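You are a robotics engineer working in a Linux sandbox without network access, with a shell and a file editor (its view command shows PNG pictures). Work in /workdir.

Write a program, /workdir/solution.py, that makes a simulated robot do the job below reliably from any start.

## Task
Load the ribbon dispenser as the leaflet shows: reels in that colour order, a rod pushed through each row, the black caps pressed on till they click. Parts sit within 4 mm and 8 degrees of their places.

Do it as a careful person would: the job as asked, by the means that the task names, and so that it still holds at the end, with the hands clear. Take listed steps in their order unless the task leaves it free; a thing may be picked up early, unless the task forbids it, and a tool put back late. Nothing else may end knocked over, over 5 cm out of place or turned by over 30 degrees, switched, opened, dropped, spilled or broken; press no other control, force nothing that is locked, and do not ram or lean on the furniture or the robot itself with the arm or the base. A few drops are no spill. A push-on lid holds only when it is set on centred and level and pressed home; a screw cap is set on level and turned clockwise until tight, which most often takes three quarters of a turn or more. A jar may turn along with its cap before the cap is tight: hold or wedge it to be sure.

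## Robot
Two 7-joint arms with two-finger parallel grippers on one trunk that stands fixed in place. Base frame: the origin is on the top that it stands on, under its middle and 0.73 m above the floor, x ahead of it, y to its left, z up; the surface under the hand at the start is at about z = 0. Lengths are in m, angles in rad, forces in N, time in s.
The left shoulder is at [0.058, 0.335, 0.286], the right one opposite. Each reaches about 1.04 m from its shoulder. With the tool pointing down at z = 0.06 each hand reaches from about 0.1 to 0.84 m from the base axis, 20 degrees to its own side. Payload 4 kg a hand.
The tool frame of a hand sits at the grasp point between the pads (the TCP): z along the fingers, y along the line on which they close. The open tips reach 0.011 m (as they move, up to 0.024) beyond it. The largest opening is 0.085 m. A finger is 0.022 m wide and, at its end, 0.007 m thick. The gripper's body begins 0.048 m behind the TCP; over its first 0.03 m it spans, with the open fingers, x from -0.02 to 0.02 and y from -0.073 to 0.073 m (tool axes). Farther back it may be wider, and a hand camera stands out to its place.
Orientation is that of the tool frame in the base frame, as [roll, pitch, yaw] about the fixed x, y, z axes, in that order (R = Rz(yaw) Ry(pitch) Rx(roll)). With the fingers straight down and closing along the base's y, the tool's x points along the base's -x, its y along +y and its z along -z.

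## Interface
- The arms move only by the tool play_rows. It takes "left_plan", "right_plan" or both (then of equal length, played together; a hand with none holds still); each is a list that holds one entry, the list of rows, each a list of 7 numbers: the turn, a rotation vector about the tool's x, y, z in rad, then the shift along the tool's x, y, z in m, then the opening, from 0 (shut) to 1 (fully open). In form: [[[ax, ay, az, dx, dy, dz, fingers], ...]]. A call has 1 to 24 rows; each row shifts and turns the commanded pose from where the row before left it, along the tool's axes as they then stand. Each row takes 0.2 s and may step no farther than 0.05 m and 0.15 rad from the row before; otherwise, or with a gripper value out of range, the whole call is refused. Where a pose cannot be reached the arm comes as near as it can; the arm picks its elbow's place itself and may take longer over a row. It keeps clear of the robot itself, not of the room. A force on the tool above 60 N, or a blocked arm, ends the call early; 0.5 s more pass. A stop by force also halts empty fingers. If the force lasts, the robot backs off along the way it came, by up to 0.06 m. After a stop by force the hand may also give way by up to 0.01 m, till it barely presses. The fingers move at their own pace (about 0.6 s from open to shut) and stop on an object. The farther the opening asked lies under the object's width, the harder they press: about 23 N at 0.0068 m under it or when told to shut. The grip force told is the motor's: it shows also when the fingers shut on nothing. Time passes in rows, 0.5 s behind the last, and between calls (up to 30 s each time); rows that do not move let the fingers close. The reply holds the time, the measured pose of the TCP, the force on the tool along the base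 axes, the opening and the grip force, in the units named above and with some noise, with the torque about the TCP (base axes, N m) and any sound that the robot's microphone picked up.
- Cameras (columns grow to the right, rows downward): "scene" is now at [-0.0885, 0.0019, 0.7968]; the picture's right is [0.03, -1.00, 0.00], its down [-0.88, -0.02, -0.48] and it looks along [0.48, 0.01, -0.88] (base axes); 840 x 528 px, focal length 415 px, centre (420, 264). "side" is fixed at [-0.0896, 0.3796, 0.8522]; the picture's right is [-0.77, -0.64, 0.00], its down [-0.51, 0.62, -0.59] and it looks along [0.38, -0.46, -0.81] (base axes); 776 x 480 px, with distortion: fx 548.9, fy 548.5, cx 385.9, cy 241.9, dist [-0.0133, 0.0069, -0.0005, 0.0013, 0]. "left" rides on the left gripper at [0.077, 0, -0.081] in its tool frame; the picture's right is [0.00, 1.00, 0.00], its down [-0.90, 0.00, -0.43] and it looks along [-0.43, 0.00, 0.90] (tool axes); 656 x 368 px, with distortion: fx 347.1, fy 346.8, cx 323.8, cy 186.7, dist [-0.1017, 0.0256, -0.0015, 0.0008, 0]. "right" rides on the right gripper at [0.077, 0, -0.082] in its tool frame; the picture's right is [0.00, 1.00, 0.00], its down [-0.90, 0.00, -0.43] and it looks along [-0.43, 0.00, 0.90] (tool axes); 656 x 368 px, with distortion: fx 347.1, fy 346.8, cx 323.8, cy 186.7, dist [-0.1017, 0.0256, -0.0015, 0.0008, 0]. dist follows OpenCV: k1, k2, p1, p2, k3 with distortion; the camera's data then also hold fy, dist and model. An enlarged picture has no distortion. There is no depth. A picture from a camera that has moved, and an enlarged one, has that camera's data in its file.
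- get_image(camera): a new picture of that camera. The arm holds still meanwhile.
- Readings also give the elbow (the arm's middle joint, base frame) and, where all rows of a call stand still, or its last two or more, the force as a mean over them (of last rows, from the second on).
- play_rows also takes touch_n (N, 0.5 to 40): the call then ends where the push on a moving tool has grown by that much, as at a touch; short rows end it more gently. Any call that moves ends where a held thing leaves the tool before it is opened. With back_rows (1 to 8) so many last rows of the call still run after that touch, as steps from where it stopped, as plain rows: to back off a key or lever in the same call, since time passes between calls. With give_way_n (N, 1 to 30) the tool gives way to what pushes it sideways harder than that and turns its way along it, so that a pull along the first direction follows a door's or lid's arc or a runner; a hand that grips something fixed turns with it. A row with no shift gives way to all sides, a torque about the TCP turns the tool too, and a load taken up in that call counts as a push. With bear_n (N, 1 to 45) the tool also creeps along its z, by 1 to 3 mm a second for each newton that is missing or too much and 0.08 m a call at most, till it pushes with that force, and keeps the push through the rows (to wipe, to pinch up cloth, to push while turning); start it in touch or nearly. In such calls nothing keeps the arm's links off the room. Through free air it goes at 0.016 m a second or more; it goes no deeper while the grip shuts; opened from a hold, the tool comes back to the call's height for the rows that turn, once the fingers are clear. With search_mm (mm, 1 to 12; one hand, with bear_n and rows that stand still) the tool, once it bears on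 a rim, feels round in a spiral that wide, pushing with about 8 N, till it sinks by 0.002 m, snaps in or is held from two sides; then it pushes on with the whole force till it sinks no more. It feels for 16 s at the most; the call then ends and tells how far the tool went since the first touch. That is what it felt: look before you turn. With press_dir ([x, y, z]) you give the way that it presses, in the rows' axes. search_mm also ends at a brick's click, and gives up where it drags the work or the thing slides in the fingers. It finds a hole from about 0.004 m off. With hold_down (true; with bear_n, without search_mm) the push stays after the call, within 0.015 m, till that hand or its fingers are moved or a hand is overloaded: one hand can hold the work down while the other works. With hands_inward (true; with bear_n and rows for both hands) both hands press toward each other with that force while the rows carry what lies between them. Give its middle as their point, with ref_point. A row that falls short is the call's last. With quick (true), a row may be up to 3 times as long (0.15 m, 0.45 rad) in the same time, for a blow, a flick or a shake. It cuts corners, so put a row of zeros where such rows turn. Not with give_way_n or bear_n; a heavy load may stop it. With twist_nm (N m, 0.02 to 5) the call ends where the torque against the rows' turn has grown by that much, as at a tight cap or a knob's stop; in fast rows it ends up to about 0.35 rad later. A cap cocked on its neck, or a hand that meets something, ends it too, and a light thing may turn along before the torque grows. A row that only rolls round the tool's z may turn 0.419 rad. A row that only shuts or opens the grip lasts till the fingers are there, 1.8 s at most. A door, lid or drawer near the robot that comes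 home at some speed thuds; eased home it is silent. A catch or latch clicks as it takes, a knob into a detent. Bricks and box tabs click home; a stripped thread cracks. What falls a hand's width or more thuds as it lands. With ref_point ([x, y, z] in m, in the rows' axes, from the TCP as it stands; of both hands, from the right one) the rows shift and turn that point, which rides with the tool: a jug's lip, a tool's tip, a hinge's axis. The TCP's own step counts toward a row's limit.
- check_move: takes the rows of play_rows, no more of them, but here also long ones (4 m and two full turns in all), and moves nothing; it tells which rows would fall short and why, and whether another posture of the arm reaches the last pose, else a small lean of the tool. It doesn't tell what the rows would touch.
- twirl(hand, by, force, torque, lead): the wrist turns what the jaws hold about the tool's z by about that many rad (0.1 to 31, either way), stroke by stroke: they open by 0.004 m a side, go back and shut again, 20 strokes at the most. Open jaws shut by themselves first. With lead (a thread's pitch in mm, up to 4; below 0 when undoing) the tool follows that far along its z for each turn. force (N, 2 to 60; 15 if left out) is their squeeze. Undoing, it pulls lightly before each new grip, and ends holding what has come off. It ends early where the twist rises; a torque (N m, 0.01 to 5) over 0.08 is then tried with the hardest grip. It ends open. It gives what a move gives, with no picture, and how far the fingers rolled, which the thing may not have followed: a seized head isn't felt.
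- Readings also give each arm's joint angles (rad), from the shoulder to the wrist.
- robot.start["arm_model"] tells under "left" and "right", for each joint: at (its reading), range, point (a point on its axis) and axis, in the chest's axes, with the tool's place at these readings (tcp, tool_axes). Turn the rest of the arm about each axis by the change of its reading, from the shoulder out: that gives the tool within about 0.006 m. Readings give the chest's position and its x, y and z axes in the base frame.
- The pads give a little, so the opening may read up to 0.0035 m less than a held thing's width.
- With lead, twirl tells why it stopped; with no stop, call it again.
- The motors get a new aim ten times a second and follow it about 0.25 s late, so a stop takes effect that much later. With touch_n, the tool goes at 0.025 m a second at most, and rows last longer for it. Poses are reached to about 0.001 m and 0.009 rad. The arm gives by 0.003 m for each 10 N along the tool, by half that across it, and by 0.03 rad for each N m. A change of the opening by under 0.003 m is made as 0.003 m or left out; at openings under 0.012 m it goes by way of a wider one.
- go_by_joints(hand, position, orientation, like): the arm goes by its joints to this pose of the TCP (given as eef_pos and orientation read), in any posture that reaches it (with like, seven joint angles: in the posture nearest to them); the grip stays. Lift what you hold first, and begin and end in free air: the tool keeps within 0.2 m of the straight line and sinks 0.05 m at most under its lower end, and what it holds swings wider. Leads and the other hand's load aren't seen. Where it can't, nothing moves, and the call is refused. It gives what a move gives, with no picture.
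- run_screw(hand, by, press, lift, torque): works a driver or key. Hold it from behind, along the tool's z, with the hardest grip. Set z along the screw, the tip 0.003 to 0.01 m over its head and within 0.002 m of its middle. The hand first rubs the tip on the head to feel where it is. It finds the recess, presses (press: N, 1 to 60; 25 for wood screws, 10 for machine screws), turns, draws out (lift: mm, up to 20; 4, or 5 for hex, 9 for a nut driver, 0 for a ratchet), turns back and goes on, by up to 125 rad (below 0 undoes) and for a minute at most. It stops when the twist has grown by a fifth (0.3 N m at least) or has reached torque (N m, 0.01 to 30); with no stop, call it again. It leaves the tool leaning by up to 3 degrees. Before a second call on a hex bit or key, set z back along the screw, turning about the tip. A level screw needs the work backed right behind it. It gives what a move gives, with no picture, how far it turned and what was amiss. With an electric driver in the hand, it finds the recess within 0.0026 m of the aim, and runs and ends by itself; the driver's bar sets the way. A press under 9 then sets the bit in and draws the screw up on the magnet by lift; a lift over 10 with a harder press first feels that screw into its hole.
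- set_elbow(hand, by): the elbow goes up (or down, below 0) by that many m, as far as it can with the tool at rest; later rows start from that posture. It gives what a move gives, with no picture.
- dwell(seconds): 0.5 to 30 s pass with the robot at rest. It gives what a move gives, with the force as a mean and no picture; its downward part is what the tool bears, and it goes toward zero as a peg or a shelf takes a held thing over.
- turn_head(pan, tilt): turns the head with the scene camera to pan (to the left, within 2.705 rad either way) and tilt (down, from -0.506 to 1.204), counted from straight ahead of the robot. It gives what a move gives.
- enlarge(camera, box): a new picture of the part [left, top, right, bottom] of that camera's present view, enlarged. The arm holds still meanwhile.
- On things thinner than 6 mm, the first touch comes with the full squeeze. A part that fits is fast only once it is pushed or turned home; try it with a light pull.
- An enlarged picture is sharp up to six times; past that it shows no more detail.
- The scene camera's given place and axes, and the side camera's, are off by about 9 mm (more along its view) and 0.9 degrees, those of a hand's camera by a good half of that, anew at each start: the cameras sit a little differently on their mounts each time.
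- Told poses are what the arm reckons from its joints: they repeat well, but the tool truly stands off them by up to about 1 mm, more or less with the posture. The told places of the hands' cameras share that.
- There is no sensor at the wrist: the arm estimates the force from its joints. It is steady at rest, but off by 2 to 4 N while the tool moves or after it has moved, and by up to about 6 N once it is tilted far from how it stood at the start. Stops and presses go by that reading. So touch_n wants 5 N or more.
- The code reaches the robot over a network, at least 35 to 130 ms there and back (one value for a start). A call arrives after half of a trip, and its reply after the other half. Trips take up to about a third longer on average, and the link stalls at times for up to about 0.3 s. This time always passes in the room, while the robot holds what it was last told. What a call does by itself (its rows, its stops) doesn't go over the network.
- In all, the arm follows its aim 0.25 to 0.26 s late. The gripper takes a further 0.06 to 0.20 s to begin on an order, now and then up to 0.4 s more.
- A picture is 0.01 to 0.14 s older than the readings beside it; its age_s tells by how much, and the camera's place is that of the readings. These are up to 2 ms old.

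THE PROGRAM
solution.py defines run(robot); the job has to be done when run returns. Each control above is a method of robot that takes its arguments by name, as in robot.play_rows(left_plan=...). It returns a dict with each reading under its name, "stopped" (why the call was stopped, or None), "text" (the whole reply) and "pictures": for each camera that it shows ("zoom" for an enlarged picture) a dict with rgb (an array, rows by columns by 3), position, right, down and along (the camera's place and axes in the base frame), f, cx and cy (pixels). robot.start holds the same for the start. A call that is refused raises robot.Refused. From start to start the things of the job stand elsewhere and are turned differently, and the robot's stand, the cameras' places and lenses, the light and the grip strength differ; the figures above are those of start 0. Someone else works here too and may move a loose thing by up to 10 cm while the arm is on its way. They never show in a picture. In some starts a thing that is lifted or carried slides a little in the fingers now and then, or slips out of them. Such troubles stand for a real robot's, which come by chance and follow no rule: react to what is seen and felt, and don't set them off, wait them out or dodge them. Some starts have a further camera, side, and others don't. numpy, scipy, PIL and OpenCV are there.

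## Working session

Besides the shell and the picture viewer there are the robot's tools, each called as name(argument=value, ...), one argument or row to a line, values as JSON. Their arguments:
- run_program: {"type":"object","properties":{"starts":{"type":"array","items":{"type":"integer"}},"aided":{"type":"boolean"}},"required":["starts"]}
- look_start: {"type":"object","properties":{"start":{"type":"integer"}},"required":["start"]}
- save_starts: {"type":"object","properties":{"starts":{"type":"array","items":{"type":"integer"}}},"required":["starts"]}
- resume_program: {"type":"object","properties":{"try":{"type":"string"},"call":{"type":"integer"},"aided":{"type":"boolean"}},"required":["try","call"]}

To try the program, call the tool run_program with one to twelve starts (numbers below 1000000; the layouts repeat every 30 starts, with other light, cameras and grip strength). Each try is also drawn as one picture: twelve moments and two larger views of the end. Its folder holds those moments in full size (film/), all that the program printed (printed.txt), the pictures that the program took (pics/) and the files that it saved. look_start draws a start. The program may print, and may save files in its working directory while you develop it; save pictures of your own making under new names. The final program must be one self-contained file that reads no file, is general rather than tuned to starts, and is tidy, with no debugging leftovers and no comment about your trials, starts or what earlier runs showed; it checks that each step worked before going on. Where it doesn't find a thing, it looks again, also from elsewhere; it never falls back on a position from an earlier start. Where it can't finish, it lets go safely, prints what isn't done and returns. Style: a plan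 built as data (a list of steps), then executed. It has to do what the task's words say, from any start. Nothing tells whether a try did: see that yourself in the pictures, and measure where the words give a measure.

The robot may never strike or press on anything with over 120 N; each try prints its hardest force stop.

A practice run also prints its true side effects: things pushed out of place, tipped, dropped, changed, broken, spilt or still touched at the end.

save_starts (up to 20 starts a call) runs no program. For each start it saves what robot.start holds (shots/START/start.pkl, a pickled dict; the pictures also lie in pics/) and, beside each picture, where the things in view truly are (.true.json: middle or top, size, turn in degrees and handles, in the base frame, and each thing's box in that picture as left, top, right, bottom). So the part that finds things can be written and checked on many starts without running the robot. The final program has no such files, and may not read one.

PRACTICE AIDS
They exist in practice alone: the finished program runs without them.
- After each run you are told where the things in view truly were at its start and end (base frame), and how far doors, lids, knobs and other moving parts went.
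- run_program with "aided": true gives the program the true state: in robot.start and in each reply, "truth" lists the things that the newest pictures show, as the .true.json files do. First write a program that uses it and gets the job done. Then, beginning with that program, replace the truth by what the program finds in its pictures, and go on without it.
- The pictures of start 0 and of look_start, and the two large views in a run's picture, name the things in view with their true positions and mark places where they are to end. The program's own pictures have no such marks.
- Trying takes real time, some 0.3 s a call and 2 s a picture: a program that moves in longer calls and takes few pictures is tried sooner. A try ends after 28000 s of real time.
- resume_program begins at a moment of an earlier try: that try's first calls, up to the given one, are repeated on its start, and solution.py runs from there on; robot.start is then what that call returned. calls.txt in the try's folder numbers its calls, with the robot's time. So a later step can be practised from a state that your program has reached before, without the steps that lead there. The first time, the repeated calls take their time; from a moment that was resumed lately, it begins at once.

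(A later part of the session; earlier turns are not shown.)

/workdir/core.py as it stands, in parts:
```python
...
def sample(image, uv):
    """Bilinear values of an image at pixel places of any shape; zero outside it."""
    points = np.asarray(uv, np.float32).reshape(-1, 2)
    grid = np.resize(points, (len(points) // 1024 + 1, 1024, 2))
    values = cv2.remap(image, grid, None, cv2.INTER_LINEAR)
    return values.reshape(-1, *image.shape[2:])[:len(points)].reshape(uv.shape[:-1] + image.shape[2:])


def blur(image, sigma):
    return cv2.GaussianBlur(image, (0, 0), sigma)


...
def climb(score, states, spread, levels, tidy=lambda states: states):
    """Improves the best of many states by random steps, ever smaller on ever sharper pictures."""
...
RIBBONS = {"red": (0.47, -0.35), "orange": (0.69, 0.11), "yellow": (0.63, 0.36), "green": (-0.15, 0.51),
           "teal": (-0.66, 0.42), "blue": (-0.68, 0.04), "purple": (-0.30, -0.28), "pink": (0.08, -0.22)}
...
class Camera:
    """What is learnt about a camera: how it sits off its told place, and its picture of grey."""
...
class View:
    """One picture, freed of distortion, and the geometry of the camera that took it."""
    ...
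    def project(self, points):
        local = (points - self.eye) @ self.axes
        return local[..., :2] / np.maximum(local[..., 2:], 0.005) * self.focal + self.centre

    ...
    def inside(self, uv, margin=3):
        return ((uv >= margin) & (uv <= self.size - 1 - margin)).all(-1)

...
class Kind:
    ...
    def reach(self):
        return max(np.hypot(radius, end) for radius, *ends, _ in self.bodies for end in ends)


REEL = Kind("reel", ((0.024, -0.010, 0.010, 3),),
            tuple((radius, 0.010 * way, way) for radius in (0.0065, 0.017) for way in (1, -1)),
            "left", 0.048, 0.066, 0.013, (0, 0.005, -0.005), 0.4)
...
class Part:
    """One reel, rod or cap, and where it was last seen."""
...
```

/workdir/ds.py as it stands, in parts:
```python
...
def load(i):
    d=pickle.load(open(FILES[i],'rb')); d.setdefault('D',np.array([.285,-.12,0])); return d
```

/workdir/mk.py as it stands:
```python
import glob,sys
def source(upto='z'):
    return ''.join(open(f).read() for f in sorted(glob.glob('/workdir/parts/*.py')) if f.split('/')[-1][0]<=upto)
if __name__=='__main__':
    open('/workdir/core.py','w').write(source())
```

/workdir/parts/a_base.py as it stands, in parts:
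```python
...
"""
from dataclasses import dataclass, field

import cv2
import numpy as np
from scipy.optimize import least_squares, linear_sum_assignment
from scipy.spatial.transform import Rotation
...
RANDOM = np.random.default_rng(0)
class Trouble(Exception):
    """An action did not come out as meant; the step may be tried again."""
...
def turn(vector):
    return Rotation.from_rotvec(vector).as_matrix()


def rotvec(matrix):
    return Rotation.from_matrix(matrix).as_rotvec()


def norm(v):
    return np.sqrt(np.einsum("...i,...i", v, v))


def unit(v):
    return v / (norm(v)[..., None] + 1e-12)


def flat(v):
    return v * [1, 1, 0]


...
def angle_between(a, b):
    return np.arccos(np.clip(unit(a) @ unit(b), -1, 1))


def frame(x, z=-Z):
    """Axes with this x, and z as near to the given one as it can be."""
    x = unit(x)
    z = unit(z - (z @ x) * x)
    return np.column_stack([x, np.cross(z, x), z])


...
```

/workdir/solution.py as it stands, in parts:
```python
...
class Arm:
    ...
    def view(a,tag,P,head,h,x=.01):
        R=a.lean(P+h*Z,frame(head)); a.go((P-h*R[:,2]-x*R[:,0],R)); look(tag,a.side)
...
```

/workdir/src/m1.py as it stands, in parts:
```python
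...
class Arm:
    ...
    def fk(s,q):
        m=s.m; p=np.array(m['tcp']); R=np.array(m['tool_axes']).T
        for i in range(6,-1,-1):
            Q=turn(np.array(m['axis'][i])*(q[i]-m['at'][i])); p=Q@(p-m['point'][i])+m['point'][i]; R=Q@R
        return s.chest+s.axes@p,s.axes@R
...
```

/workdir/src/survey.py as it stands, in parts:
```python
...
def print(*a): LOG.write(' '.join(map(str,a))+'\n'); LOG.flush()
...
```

View /workdir/v/a.png

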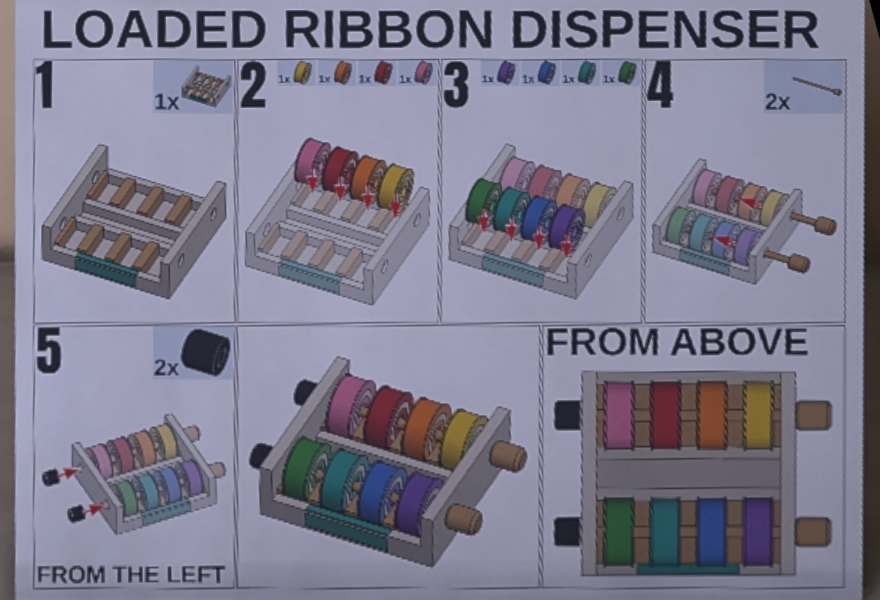

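```bash
cd /workdir; cat > parts/e_leaflet.py <<'E'
# ---------------------------------------------------------------- the leaflet

SHEET_HALF, SHEET_HEIGHT, SHEET_LEAN, STAND_DEPTH = 0.21, 0.297, 0.52, 0.2
# On the sheet, to the right of its middle and up from its foot: the reels of its view from above.
PATCHES = np.array([(0.1574 - 0.0229 * k, up) for up in (0.0923, 0.035) for k in range(4)])
SHEET_CORNERS = np.array([(-SHEET_HALF, 0), (SHEET_HALF, 0), (SHEET_HALF, SHEET_HEIGHT), (-SHEET_HALF, SHEET_HEIGHT)])


def on_sheet(places, marks):
    """Points of the sheet for each of its places: x and y of its foot's middle, yaw and lean."""
    x, y, yaw, lean = places.T[..., None]
    right, up = marks.T
    back = up * np.sin(lean)
    return np.stack([x + back * np.cos(yaw) + right * np.sin(yaw), y + back * np.sin(yaw) - right * np.cos(yaw),
                     up * np.cos(lean)], -1)


class Leaflet:
    """The leaflet on its stand, found as a pale sheet in a view."""

    def __init__(self, view):
        pale, scale = np.log(view.rgb.min(2) + 10), view.scale(0.5 * X)
        pale = cv2.morphologyEx(pale, cv2.MORPH_CLOSE, np.ones((7, 7), np.uint8))
        sides = np.roll(SHEET_CORNERS, -1, 0) - SHEET_CORNERS
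        border = np.concatenate([SHEET_CORNERS + t * sides for t in np.linspace(0.04, 0.96, 12)])
        outward = np.tile(unit(sides)[:, ::-1] * [1, -1], (12, 1))

        def score(places, coarseness):
            light, gap = blur(pale, max(0.7, 0.5 * coarseness * scale)), (0.002 + coarseness) * outward
            inner, outer = (view.project(on_sheet(places, marks)) for marks in (border - gap, border + gap))
            return (np.tanh(5 * (sample(light, inner) - sample(light, outer))) * view.inside(outer)).mean(1)

        places = RANDOM.uniform([0.3, -0.5, -0.5, SHEET_LEAN], [0.7, 0.5, 0.5, SHEET_LEAN], (8000, 4))
        self.place, self.score = climb(score, places, np.array([1, 1, 4, 2]),
                                       ((0.02, 40), (0.01, 20), (0.005, 5), (0.002, 2), (0.001, 1)))

    def at(self, marks):
        return on_sheet(self.place, np.asarray(marks))

    def distance(self, points):
        x, y, z = np.moveaxis((points - flat(self.place[:3])) @ turn(self.place[2] * Z), -1, 0)
        lean = self.place[3]
        return np.max([z * np.sin(lean) - x * np.cos(lean), abs(y) - SHEET_HALF, x - STAND_DEPTH,
                       z - SHEET_HEIGHT * np.cos(lean)], 0)

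    def read(self, view):
        """The colours in the order of loading: the far row from the right, then the near row."""
        likeness = [view.likeness(colour, self.at(PATCHES).mean(0)) for colour in RIBBONS]
        readings = []
        for shift in np.arange(-0.008, 0.0081, 0.002):
            uv = view.project(np.array([self.at(PATCHES + (shift + right, up))
                                        for right in (-0.004, 0, 0.004) for up in (-0.008, 0, 0.008)]))
            shares = np.array([sample(image, uv).mean(0) for image in likeness]).T
            patch, colour = linear_sum_assignment(shares, maximize=True)
            readings.append((shares[patch, colour].min(), [list(RIBBONS)[k] for k in colour]))
        least, colours = max(readings)
        if least < 0.3:
            raise Trouble("the leaflet's colours can't be made out")
        return colours


E
cat > parts/f_arm.py <<'E'
# ---------------------------------------------------------------- the arms

WIDEST, LEAST_SPAN, MOST_SPAN = 0.085, 0.258, 0.70


class Pose(NamedTuple):
    """A place and axes of the tool."""
    p: np.ndarray
    R: np.ndarray

    def at(self, local):
        return self.p + local @ self.R.T

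    def moved(self, shift):
        return Pose(self.p + shift, self.R)

    def back(self, distance):
        return self.moved(-distance * self.R[:, 2])

    def raised(self, height):
        return self.moved(max(0, height - self.p[2]) * Z)

    def turned(self, vector, pivot):
        return Pose(pivot + turn(vector) @ (self.p - pivot), turn(vector) @ self.R)

    def toward(self, other, share):
        return Pose(self.p + share * (other.p - self.p), self.R @ turn(share * rotvec(self.R.T @ other.R)))

    @property
    def tilt(self):
        return angle_between(self.R[:, 2], -Z)


def finger_reach(opening):
    """How far the finger tips stand beyond the TCP."""
    return 0.024 - 0.057 * (1 - np.sqrt(1 - (opening / 0.114 - 0.103) ** 2))


@cache
def hand_points(opening):
    """Points all over the pads, finger links, body, wrist and camera, in the tool's frame."""
    tip, gap = finger_reach(opening), opening / 2
    blocks = [((-0.011, 0.011), (gap, gap + 0.007), (tip - 0.037, tip), 0.008),
              ((-0.0135, 0.0135), (gap, gap + 0.025), (-0.048, tip - 0.037), 0.014),
              ((-0.02, 0.02), (0, 0.073), (-0.078, -0.048), 0.02),
              ((-0.04, 0.04), (0, 0.045), (-0.33, -0.085), 0.045),
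              ((0.045, 0.1), (0, 0.025), (-0.115, -0.068), 0.028)]
    half = np.array([point for *spans, cell in blocks for point in
                     product(*(np.linspace(a, b, int(np.ceil((b - a) / cell)) + 1) for a, b in spans))])
    return np.concatenate([half, half * [1, -1, 1]])


def holding(hold, centre, axis, roll=0.0):
    """The pose that puts a held part (given in the tool's frame) there, rolled about its axis."""
    R = turn(roll * axis) @ frame(axis, -Z if abs(axis[2]) < 0.99 else X) @ frame(hold.axis, Y).T
    R = turn(axis * np.sign(hold.axis[0]) * np.pi / 2) @ R
    return Pose(centre - R @ hold.centre, R)


class Arm:
    """One arm: its readings, the pose that it was last told, and what it holds."""

    def __init__(self, robot, side):
        self.robot, self.side, self.camera = robot, side, Camera(side)
        self.inward = -Y if side == "left" else Y
        self.rest = Pose(np.array([0.36, 0, 0.36]) - 0.4 * self.inward, frame(self.inward))
        model = robot.start["arm_model"][side]
        points, axes = np.array(model["point"]), np.array(model["axis"])
        self.shoulder = np.array([*points[0, :2], points[1, 2]]) + robot.start["chest position"]
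        links = np.diff([points[1], points[3], points[5], model["tcp"]], axis=0)
        self.upper, self.lower, self.hand = norm(links)
        self.roll_signs = np.sign((axes[::2] * [Z, *links]).sum(1))
        self.read(robot.start)
        self.aim, self.opening, self.part, self.hold = self.pose, self.width, None, None

    def read(self, reply):
        self.pose = Pose(np.array(reply[f"{self.side}_eef_pos"]),
                         Rotation.from_euler("xyz", reply[f"{self.side}_orientation"]).as_matrix())
        self.width, self.force = reply[f"{self.side}_width"], np.array(reply[f"{self.side}_wrist_force"])

    def look(self):
        return View(self.robot.get_image(camera=self.side)["pictures"][self.side], self.camera)

    def wrist(self, pose):
        return pose.back(self.hand).p - self.shoulder

    def posture(self, pose):
        """The joint angles that reach the pose with the elbow straight up."""
        wrist, tool = self.wrist(pose), pose.R[:, 2]
        across = unit(np.cross(Z, wrist))
        elbow = np.arccos(np.clip((wrist @ wrist - self.upper ** 2 - self.lower ** 2)
                                  / (2 * self.upper * self.lower), -1, 1))
        lift = angle_between(Z, wrist) - np.arctan2(self.lower * np.sin(elbow), self.upper + self.lower * np.cos(elbow))
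        forearm = turn((lift + elbow) * across) @ Z
        hinge = unit(np.cross(forearm, tool))
        rolls = self.roll_signs * [angle_about(Z, Y, across), 0, angle_about(forearm, across, hinge),
                                   angle_about(tool, hinge, -pose.R[:, 1])]
        return np.insert(rolls, [1, 2, 3], [lift, elbow, angle_between(forearm, tool)])

    def reaches(self, pose):
        return (LEAST_SPAN - 0.002 < norm(self.wrist(pose)) < MOST_SPAN and
                (abs(self.posture(pose)) < [2.2, 2.0, 1, 3, 2.0, 1.95, 2.7]).all())

    def leaned(self, pose, axis=Y, pivot=None, least=LEAST_SPAN):
        """The pose, leaned about the axis just so far that the wrist keeps clear of the shoulder."""
        axis = axis * np.sign(np.cross(axis, -pose.R[:, 2]) @ (pose.p - self.shoulder + 0.1 * X))
        for angle in np.arange(0, 0.9, 0.01):
            leaned = pose.turned(angle * axis, pose.p if pivot is None else pivot)
            if norm(self.wrist(leaned)) >= least:
                break
        return leaned

    def unwound(self, start, end):
        """Poses on the way from start to end by which the last joint stays within its range."""
        twist = self.roll_signs[3] * (self.posture(end)[6] - self.posture(start)[6]) * Z
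        twist = twist if norm(twist) > 2 else 0 * Z
        plain = Pose(end.p, end.R @ turn(-twist))
        return [Pose(p, R @ turn(share * twist)) for share in np.linspace(0, 1, 7)
                for p, R in [start.toward(plain, share)]]

    def rows(self, way, step):
        """The rows of play_rows that lead along these poses."""
        rows, last = [], self.aim
        for start, end in zip([self.aim, *way], way):
            count = int(max(norm(end.p - start.p) / step, norm(rotvec(start.R.T @ end.R)) / 0.13) + 0.999) or 1
            for k in range(1, count + 1):
                pose = start.toward(end, k / count)
                pose = pose if end is way[-1] and k == count else self.leaned(pose, least=LEAST_SPAN - 0.006)
                pieces = int(norm(rotvec(last.R.T @ pose.R)) / 0.145) + 1
                for left in range(pieces, 0, -1):
                    then = last.toward(pose, 1 / left)
                    rows.append([*rotvec(last.R.T @ then.R).tolist(), *((then.p - last.p) @ last.R).tolist(),
                                 min(1.0, float(self.opening) / WIDEST)])
                    last = then
        return rows

    def arrived(self, reply, goal, free):
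        """Takes in the reply to a move, and tells whether it ran to its end. Raises if it went wrong."""
        self.read(reply)
        short = norm(self.pose.p - goal.p) > (0.006 if free else 0.015) or norm(rotvec(goal.R.T @ self.pose.R)) > 0.15
        self.aim = self.pose if reply["stopped"] or short else goal.toward(self.pose, 0.4 if free else 0)
        if self.part and self.width < self.part.kind.width - 0.004:
            part = self.let_be()
            raise Trouble(f"the {part} slipped out of the fingers")
        if short and not reply["stopped"]:
            raise Trouble(f"the {self.side} arm fell short of its aim")
        return not reply["stopped"]

    def go(self, *way, step=0.04, opening=None, touch=None, free=True):
        """Moves along the poses. With a touch force it tells whether it got there; else a stop raises."""
        self.opening = self.opening if opening is None else opening
        rows, options = self.rows(way, step), {"touch_n": touch} if touch else {}
        for first in range(0, len(rows), 24):
            reply = self.robot.play_rows(**{f"{self.side}_plan": [rows[first:first + 24]]}, **options)
            if reply["stopped"]:
                break
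        done = self.arrived(reply, way[-1], free and not touch)
        if not done and not touch:
            raise Trouble(f"the {self.side} arm was stopped: {reply['stopped']}")
        return done

    def feel(self, goal, force, slack, step=0.005):
        """Feels its way straight to the goal, and tells whether it came within the slack of it.

        The force is only an estimate, so a touch counts once it has come twice at the same place.
        """
        way, left = unit(goal.p - self.aim.p), np.inf
        for _ in range(8):
            done = self.go(goal, step=step, touch=force)
            before, left = left, (goal.p - self.pose.p) @ way
            if done or left < slack:
                return True
            if left > before - 0.0015:
                break
            self.go(goal.moved(-(left + 0.003) * way))
        return False

    def grip(self, opening):
        self.go(self.aim, opening=opening, free=False)

    def take(self, part):
        """Shuts the fingers on the part."""
        self.grip(0)
        if abs(self.width - part.kind.width + 0.001) > 0.0035:
            self.grip(min(WIDEST, max(part.kind.opening, self.width + 0.012)))
            raise Trouble(f"the fingers did not shut on the {part} as they should")
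        self.part = part
        self.note_hold(part)

    def note_hold(self, seen):
        """Keeps how the part lies in the tool's frame, where the pads centre it between them."""
        centre, axis = np.array([seen.centre - self.pose.p, seen.axis]) @ self.pose.R
        axis = unit(axis * [1, 0, 1])
        self.hold = Part(seen.kind, seen.colour, centre * [1, 0, 1], axis)

    def held(self, pose):
        """The held part as it would lie with the tool at that pose."""
        return Part(self.hold.kind, self.hold.colour, pose.at(self.hold.centre), pose.R @ self.hold.axis)

    def let_be(self):
        """Notes that the part is no longer held, and where it was left."""
        part, left = self.part, self.held(self.pose)
        part.centre, part.axis, self.part, self.hold = left.centre, left.axis, None, None
        return part

    def release(self):
        self.grip(self.let_be().kind.width + 0.011)

    def placing(self, centre, axis):
        """The pose, as upright as can be, that puts the held part there."""
        if self.hold.kind is REEL:
            axis = axis * np.sign((axis @ self.inward) * self.hold.axis[0])
        return self.leaned(holding(self.hold, centre, axis), axis, centre)

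    def behind(self, point, way):
        """The pose in which the front corner of the shut fingers lies just under that point."""
        R, corner = frame(way + 0.365 * Z), point - 0.003 * Z
        return self.leaned(Pose(corner - R @ [0.011, 0, finger_reach(0)], R), way, corner)

    def get_ready(self):
        """Goes to the rest pose in the posture from which the whole job is within reach."""
        self.go(self.aim.raised(self.rest.p[2]))
        if self.side == "right":
            self.go(Pose(self.rest.p, self.aim.R))
        reply = self.robot.go_by_joints(hand=self.side, position=self.rest.p.tolist(),
                                        orientation=Rotation.from_matrix(self.rest.R).as_euler("xyz").tolist(),
                                        like=self.posture(self.rest).tolist())
        if not self.arrived(reply, self.rest, True):
            raise Trouble(f"the {self.side} arm was stopped: {reply['stopped']}")


E
python3 - <<'E'
s=open('parts/a_base.py').read()
s=s.replace("from dataclasses import dataclass, field\n","from dataclasses import dataclass, field\nfrom functools import cache\nfrom itertools import product\nfrom typing import Callable, NamedTuple\n")
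s=s.replace("least_squares, ","")
s=s.replace("def frame(",'''def angle_about(axis, a, b):
    return np.arctan2(np.cross(a, b) @ axis, a @ b)


def frame(''')
open('parts/a_base.py','w').write(s)
E
python3 mk.py; cat > t6.py <<'E'
import pickle,ds,time,sys
from core import *
sys.path.insert(0,'src'); import m1
np.set_printoptions(precision=3,suppress=True,linewidth=200)
class R: pass
for i in (0,3,7,12):
    r=R(); r.start=pickle.load(open(f'shots/{i}/start.pkl','rb'))
    for side in('left','right'):
        a=Arm(r,side); o=m1.Arm(r,side); out=[]
        for P in [a.rest,Pose(np.array([.3,0,.05]),turn([.4,.5,.3])@a.rest.R)]:
            q=a.posture(P); p,Q=o.fk(q); out+=[q,round(norm(p-P.p),3),round(norm(rotvec(Q@P.R.T)),2)]
        print(i,side,a.roll_signs,*out)
for ax in ([1,0,0],[-1,0,0],[.8,0,.6],[-.8,0,.6]):
    P=holding(Part(REEL,'red',.013*Z,np.array(ax,float)),np.zeros(3),Y); print(ax,P.R[:,0],P.R[:,2],P.p)
cal=pickle.load(open('cal.pkl','rb'))
for i in range(8):
    d=ds.load(i); t=time.time(); L=Leaflet(View(d['scene'],cal[i][0]['scene'])); print(L.place-[*d['D'],0],round(L.score,2),L.read(View(d['z_leaf'],cal[i][0]['scene'])),round(time.time()-t,1))
E
python3 t6.py
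```

```text
0 left [-1.  1.  1.  1.] [-0.229 -0.01   0.     1.7   -0.     1.452  1.799] 0.001 0.0 [ 0.812  0.995  0.     1.335 -0.174  1.431  0.528] 0.001 0.0
0 right [ 1. -1. -1. -1.] [-0.23  -0.01  -0.     1.699  0.     1.452  1.801] 0.002 0.0 [ 0.537  0.825 -0.     1.796 -0.671  0.987  1.855] 0.001 0.0
3 left [-1.  1.  1.  1.] [-0.229 -0.01   0.     1.7    0.     1.452  1.8  ] 0.001 0.0 [ 0.812  0.995  0.     1.335 -0.174  1.431  0.528] 0.001 0.0
3 right [ 1. -1. -1. -1.] [-0.229 -0.01  -0.     1.7   -0.     1.452  1.8  ] 0.001 0.0 [ 0.538  0.825 -0.     1.796 -0.671  0.987  1.855] 0.001 0.0
7 left [-1.  1.  1.  1.] [-0.229 -0.011  0.     1.7    0.     1.452  1.8  ] 0.001 0.0 [ 0.812  0.995  0.     1.335 -0.174  1.431  0.528] 0.001 0.0
7 right [ 1. -1. -1. -1.] [-0.23  -0.01  -0.     1.7   -0.     1.452  1.801] 0.001 0.0 [ 0.538  0.825 -0.     1.796 -0.671  0.987  1.855] 0.001 0.0
12 left [-1.  1.  1.  1.] [-0.229 -0.01   0.     1.7   -0.     1.452  1.8  ] 0.001 0.0 [ 0.812  0.995  0.     1.335 -0.174  1.431  0.528] 0.001 0.0
12 right [ 1. -1. -1. -1.] [-0.23  -0.01  -0.     1.699 -0.     1.452  1.8  ] 0.001 0.0 [ 0.538  0.826 -0.     1.795 -0.671  0.987  1.855] 0.001 0.0
[1, 0, 0] [0. 1. 0.] [-0.  0.  1.] [ 0.     0.    -0.013]
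[-1, 0, 0] [ 0. -1.  0.] [0. 0. 1.] [-0.     0.    -0.013]
[0.8, 0, 0.6] [ 0.   0.8 -0.6] [-0.   0.6  0.8] [ 0.    -0.008 -0.01 ]
[-0.8, 0, 0.6] [ 0.  -0.8  0.6] [0.  0.6 0.8] [-0.    -0.008 -0.01 ]
[0.175 0.054 0.079 0.531] 0.85 ['yellow', 'orange', 'red', 'pink', 'purple', 'blue', 'teal', 'green'] 0.4
[ 0.168  0.008 -0.074  0.527] 0.87 ['yellow', 'orange', 'red', 'pink', 'purple', 'blue', 'teal', 'green'] 0.4
[ 0.168 -0.08   0.003  0.514] 0.73 ['yellow', 'orange', 'red', 'pink', 'purple', 'blue', 'teal', 'green'] 0.4
[ 0.152 -0.062  0.023  0.536] 0.94 ['yellow', 'orange', 'red', 'pink', 'purple', 'blue', 'teal', 'green'] 0.4
[ 0.17  -0.056 -0.044  0.519] 0.79 ['yellow', 'orange', 'red', 'pink', 'purple', 'blue', 'teal', 'green'] 0.4
[ 0.166  0.051 -0.052  0.529] 0.93 ['yellow', 'orange', 'red', 'pink', 'purple', 'blue', 'teal', 'green'] 0.4
[0.177 0.025 0.007 0.519] 0.8 ['yellow', 'orange', 'red', 'pink', 'purple', 'blue', 'teal', 'green'] 0.4
[0.175 0.016 0.093 0.526] 0.85 ['yellow', 'orange', 'red', 'pink', 'purple', 'blue', 'teal', 'green'] 0.4
```

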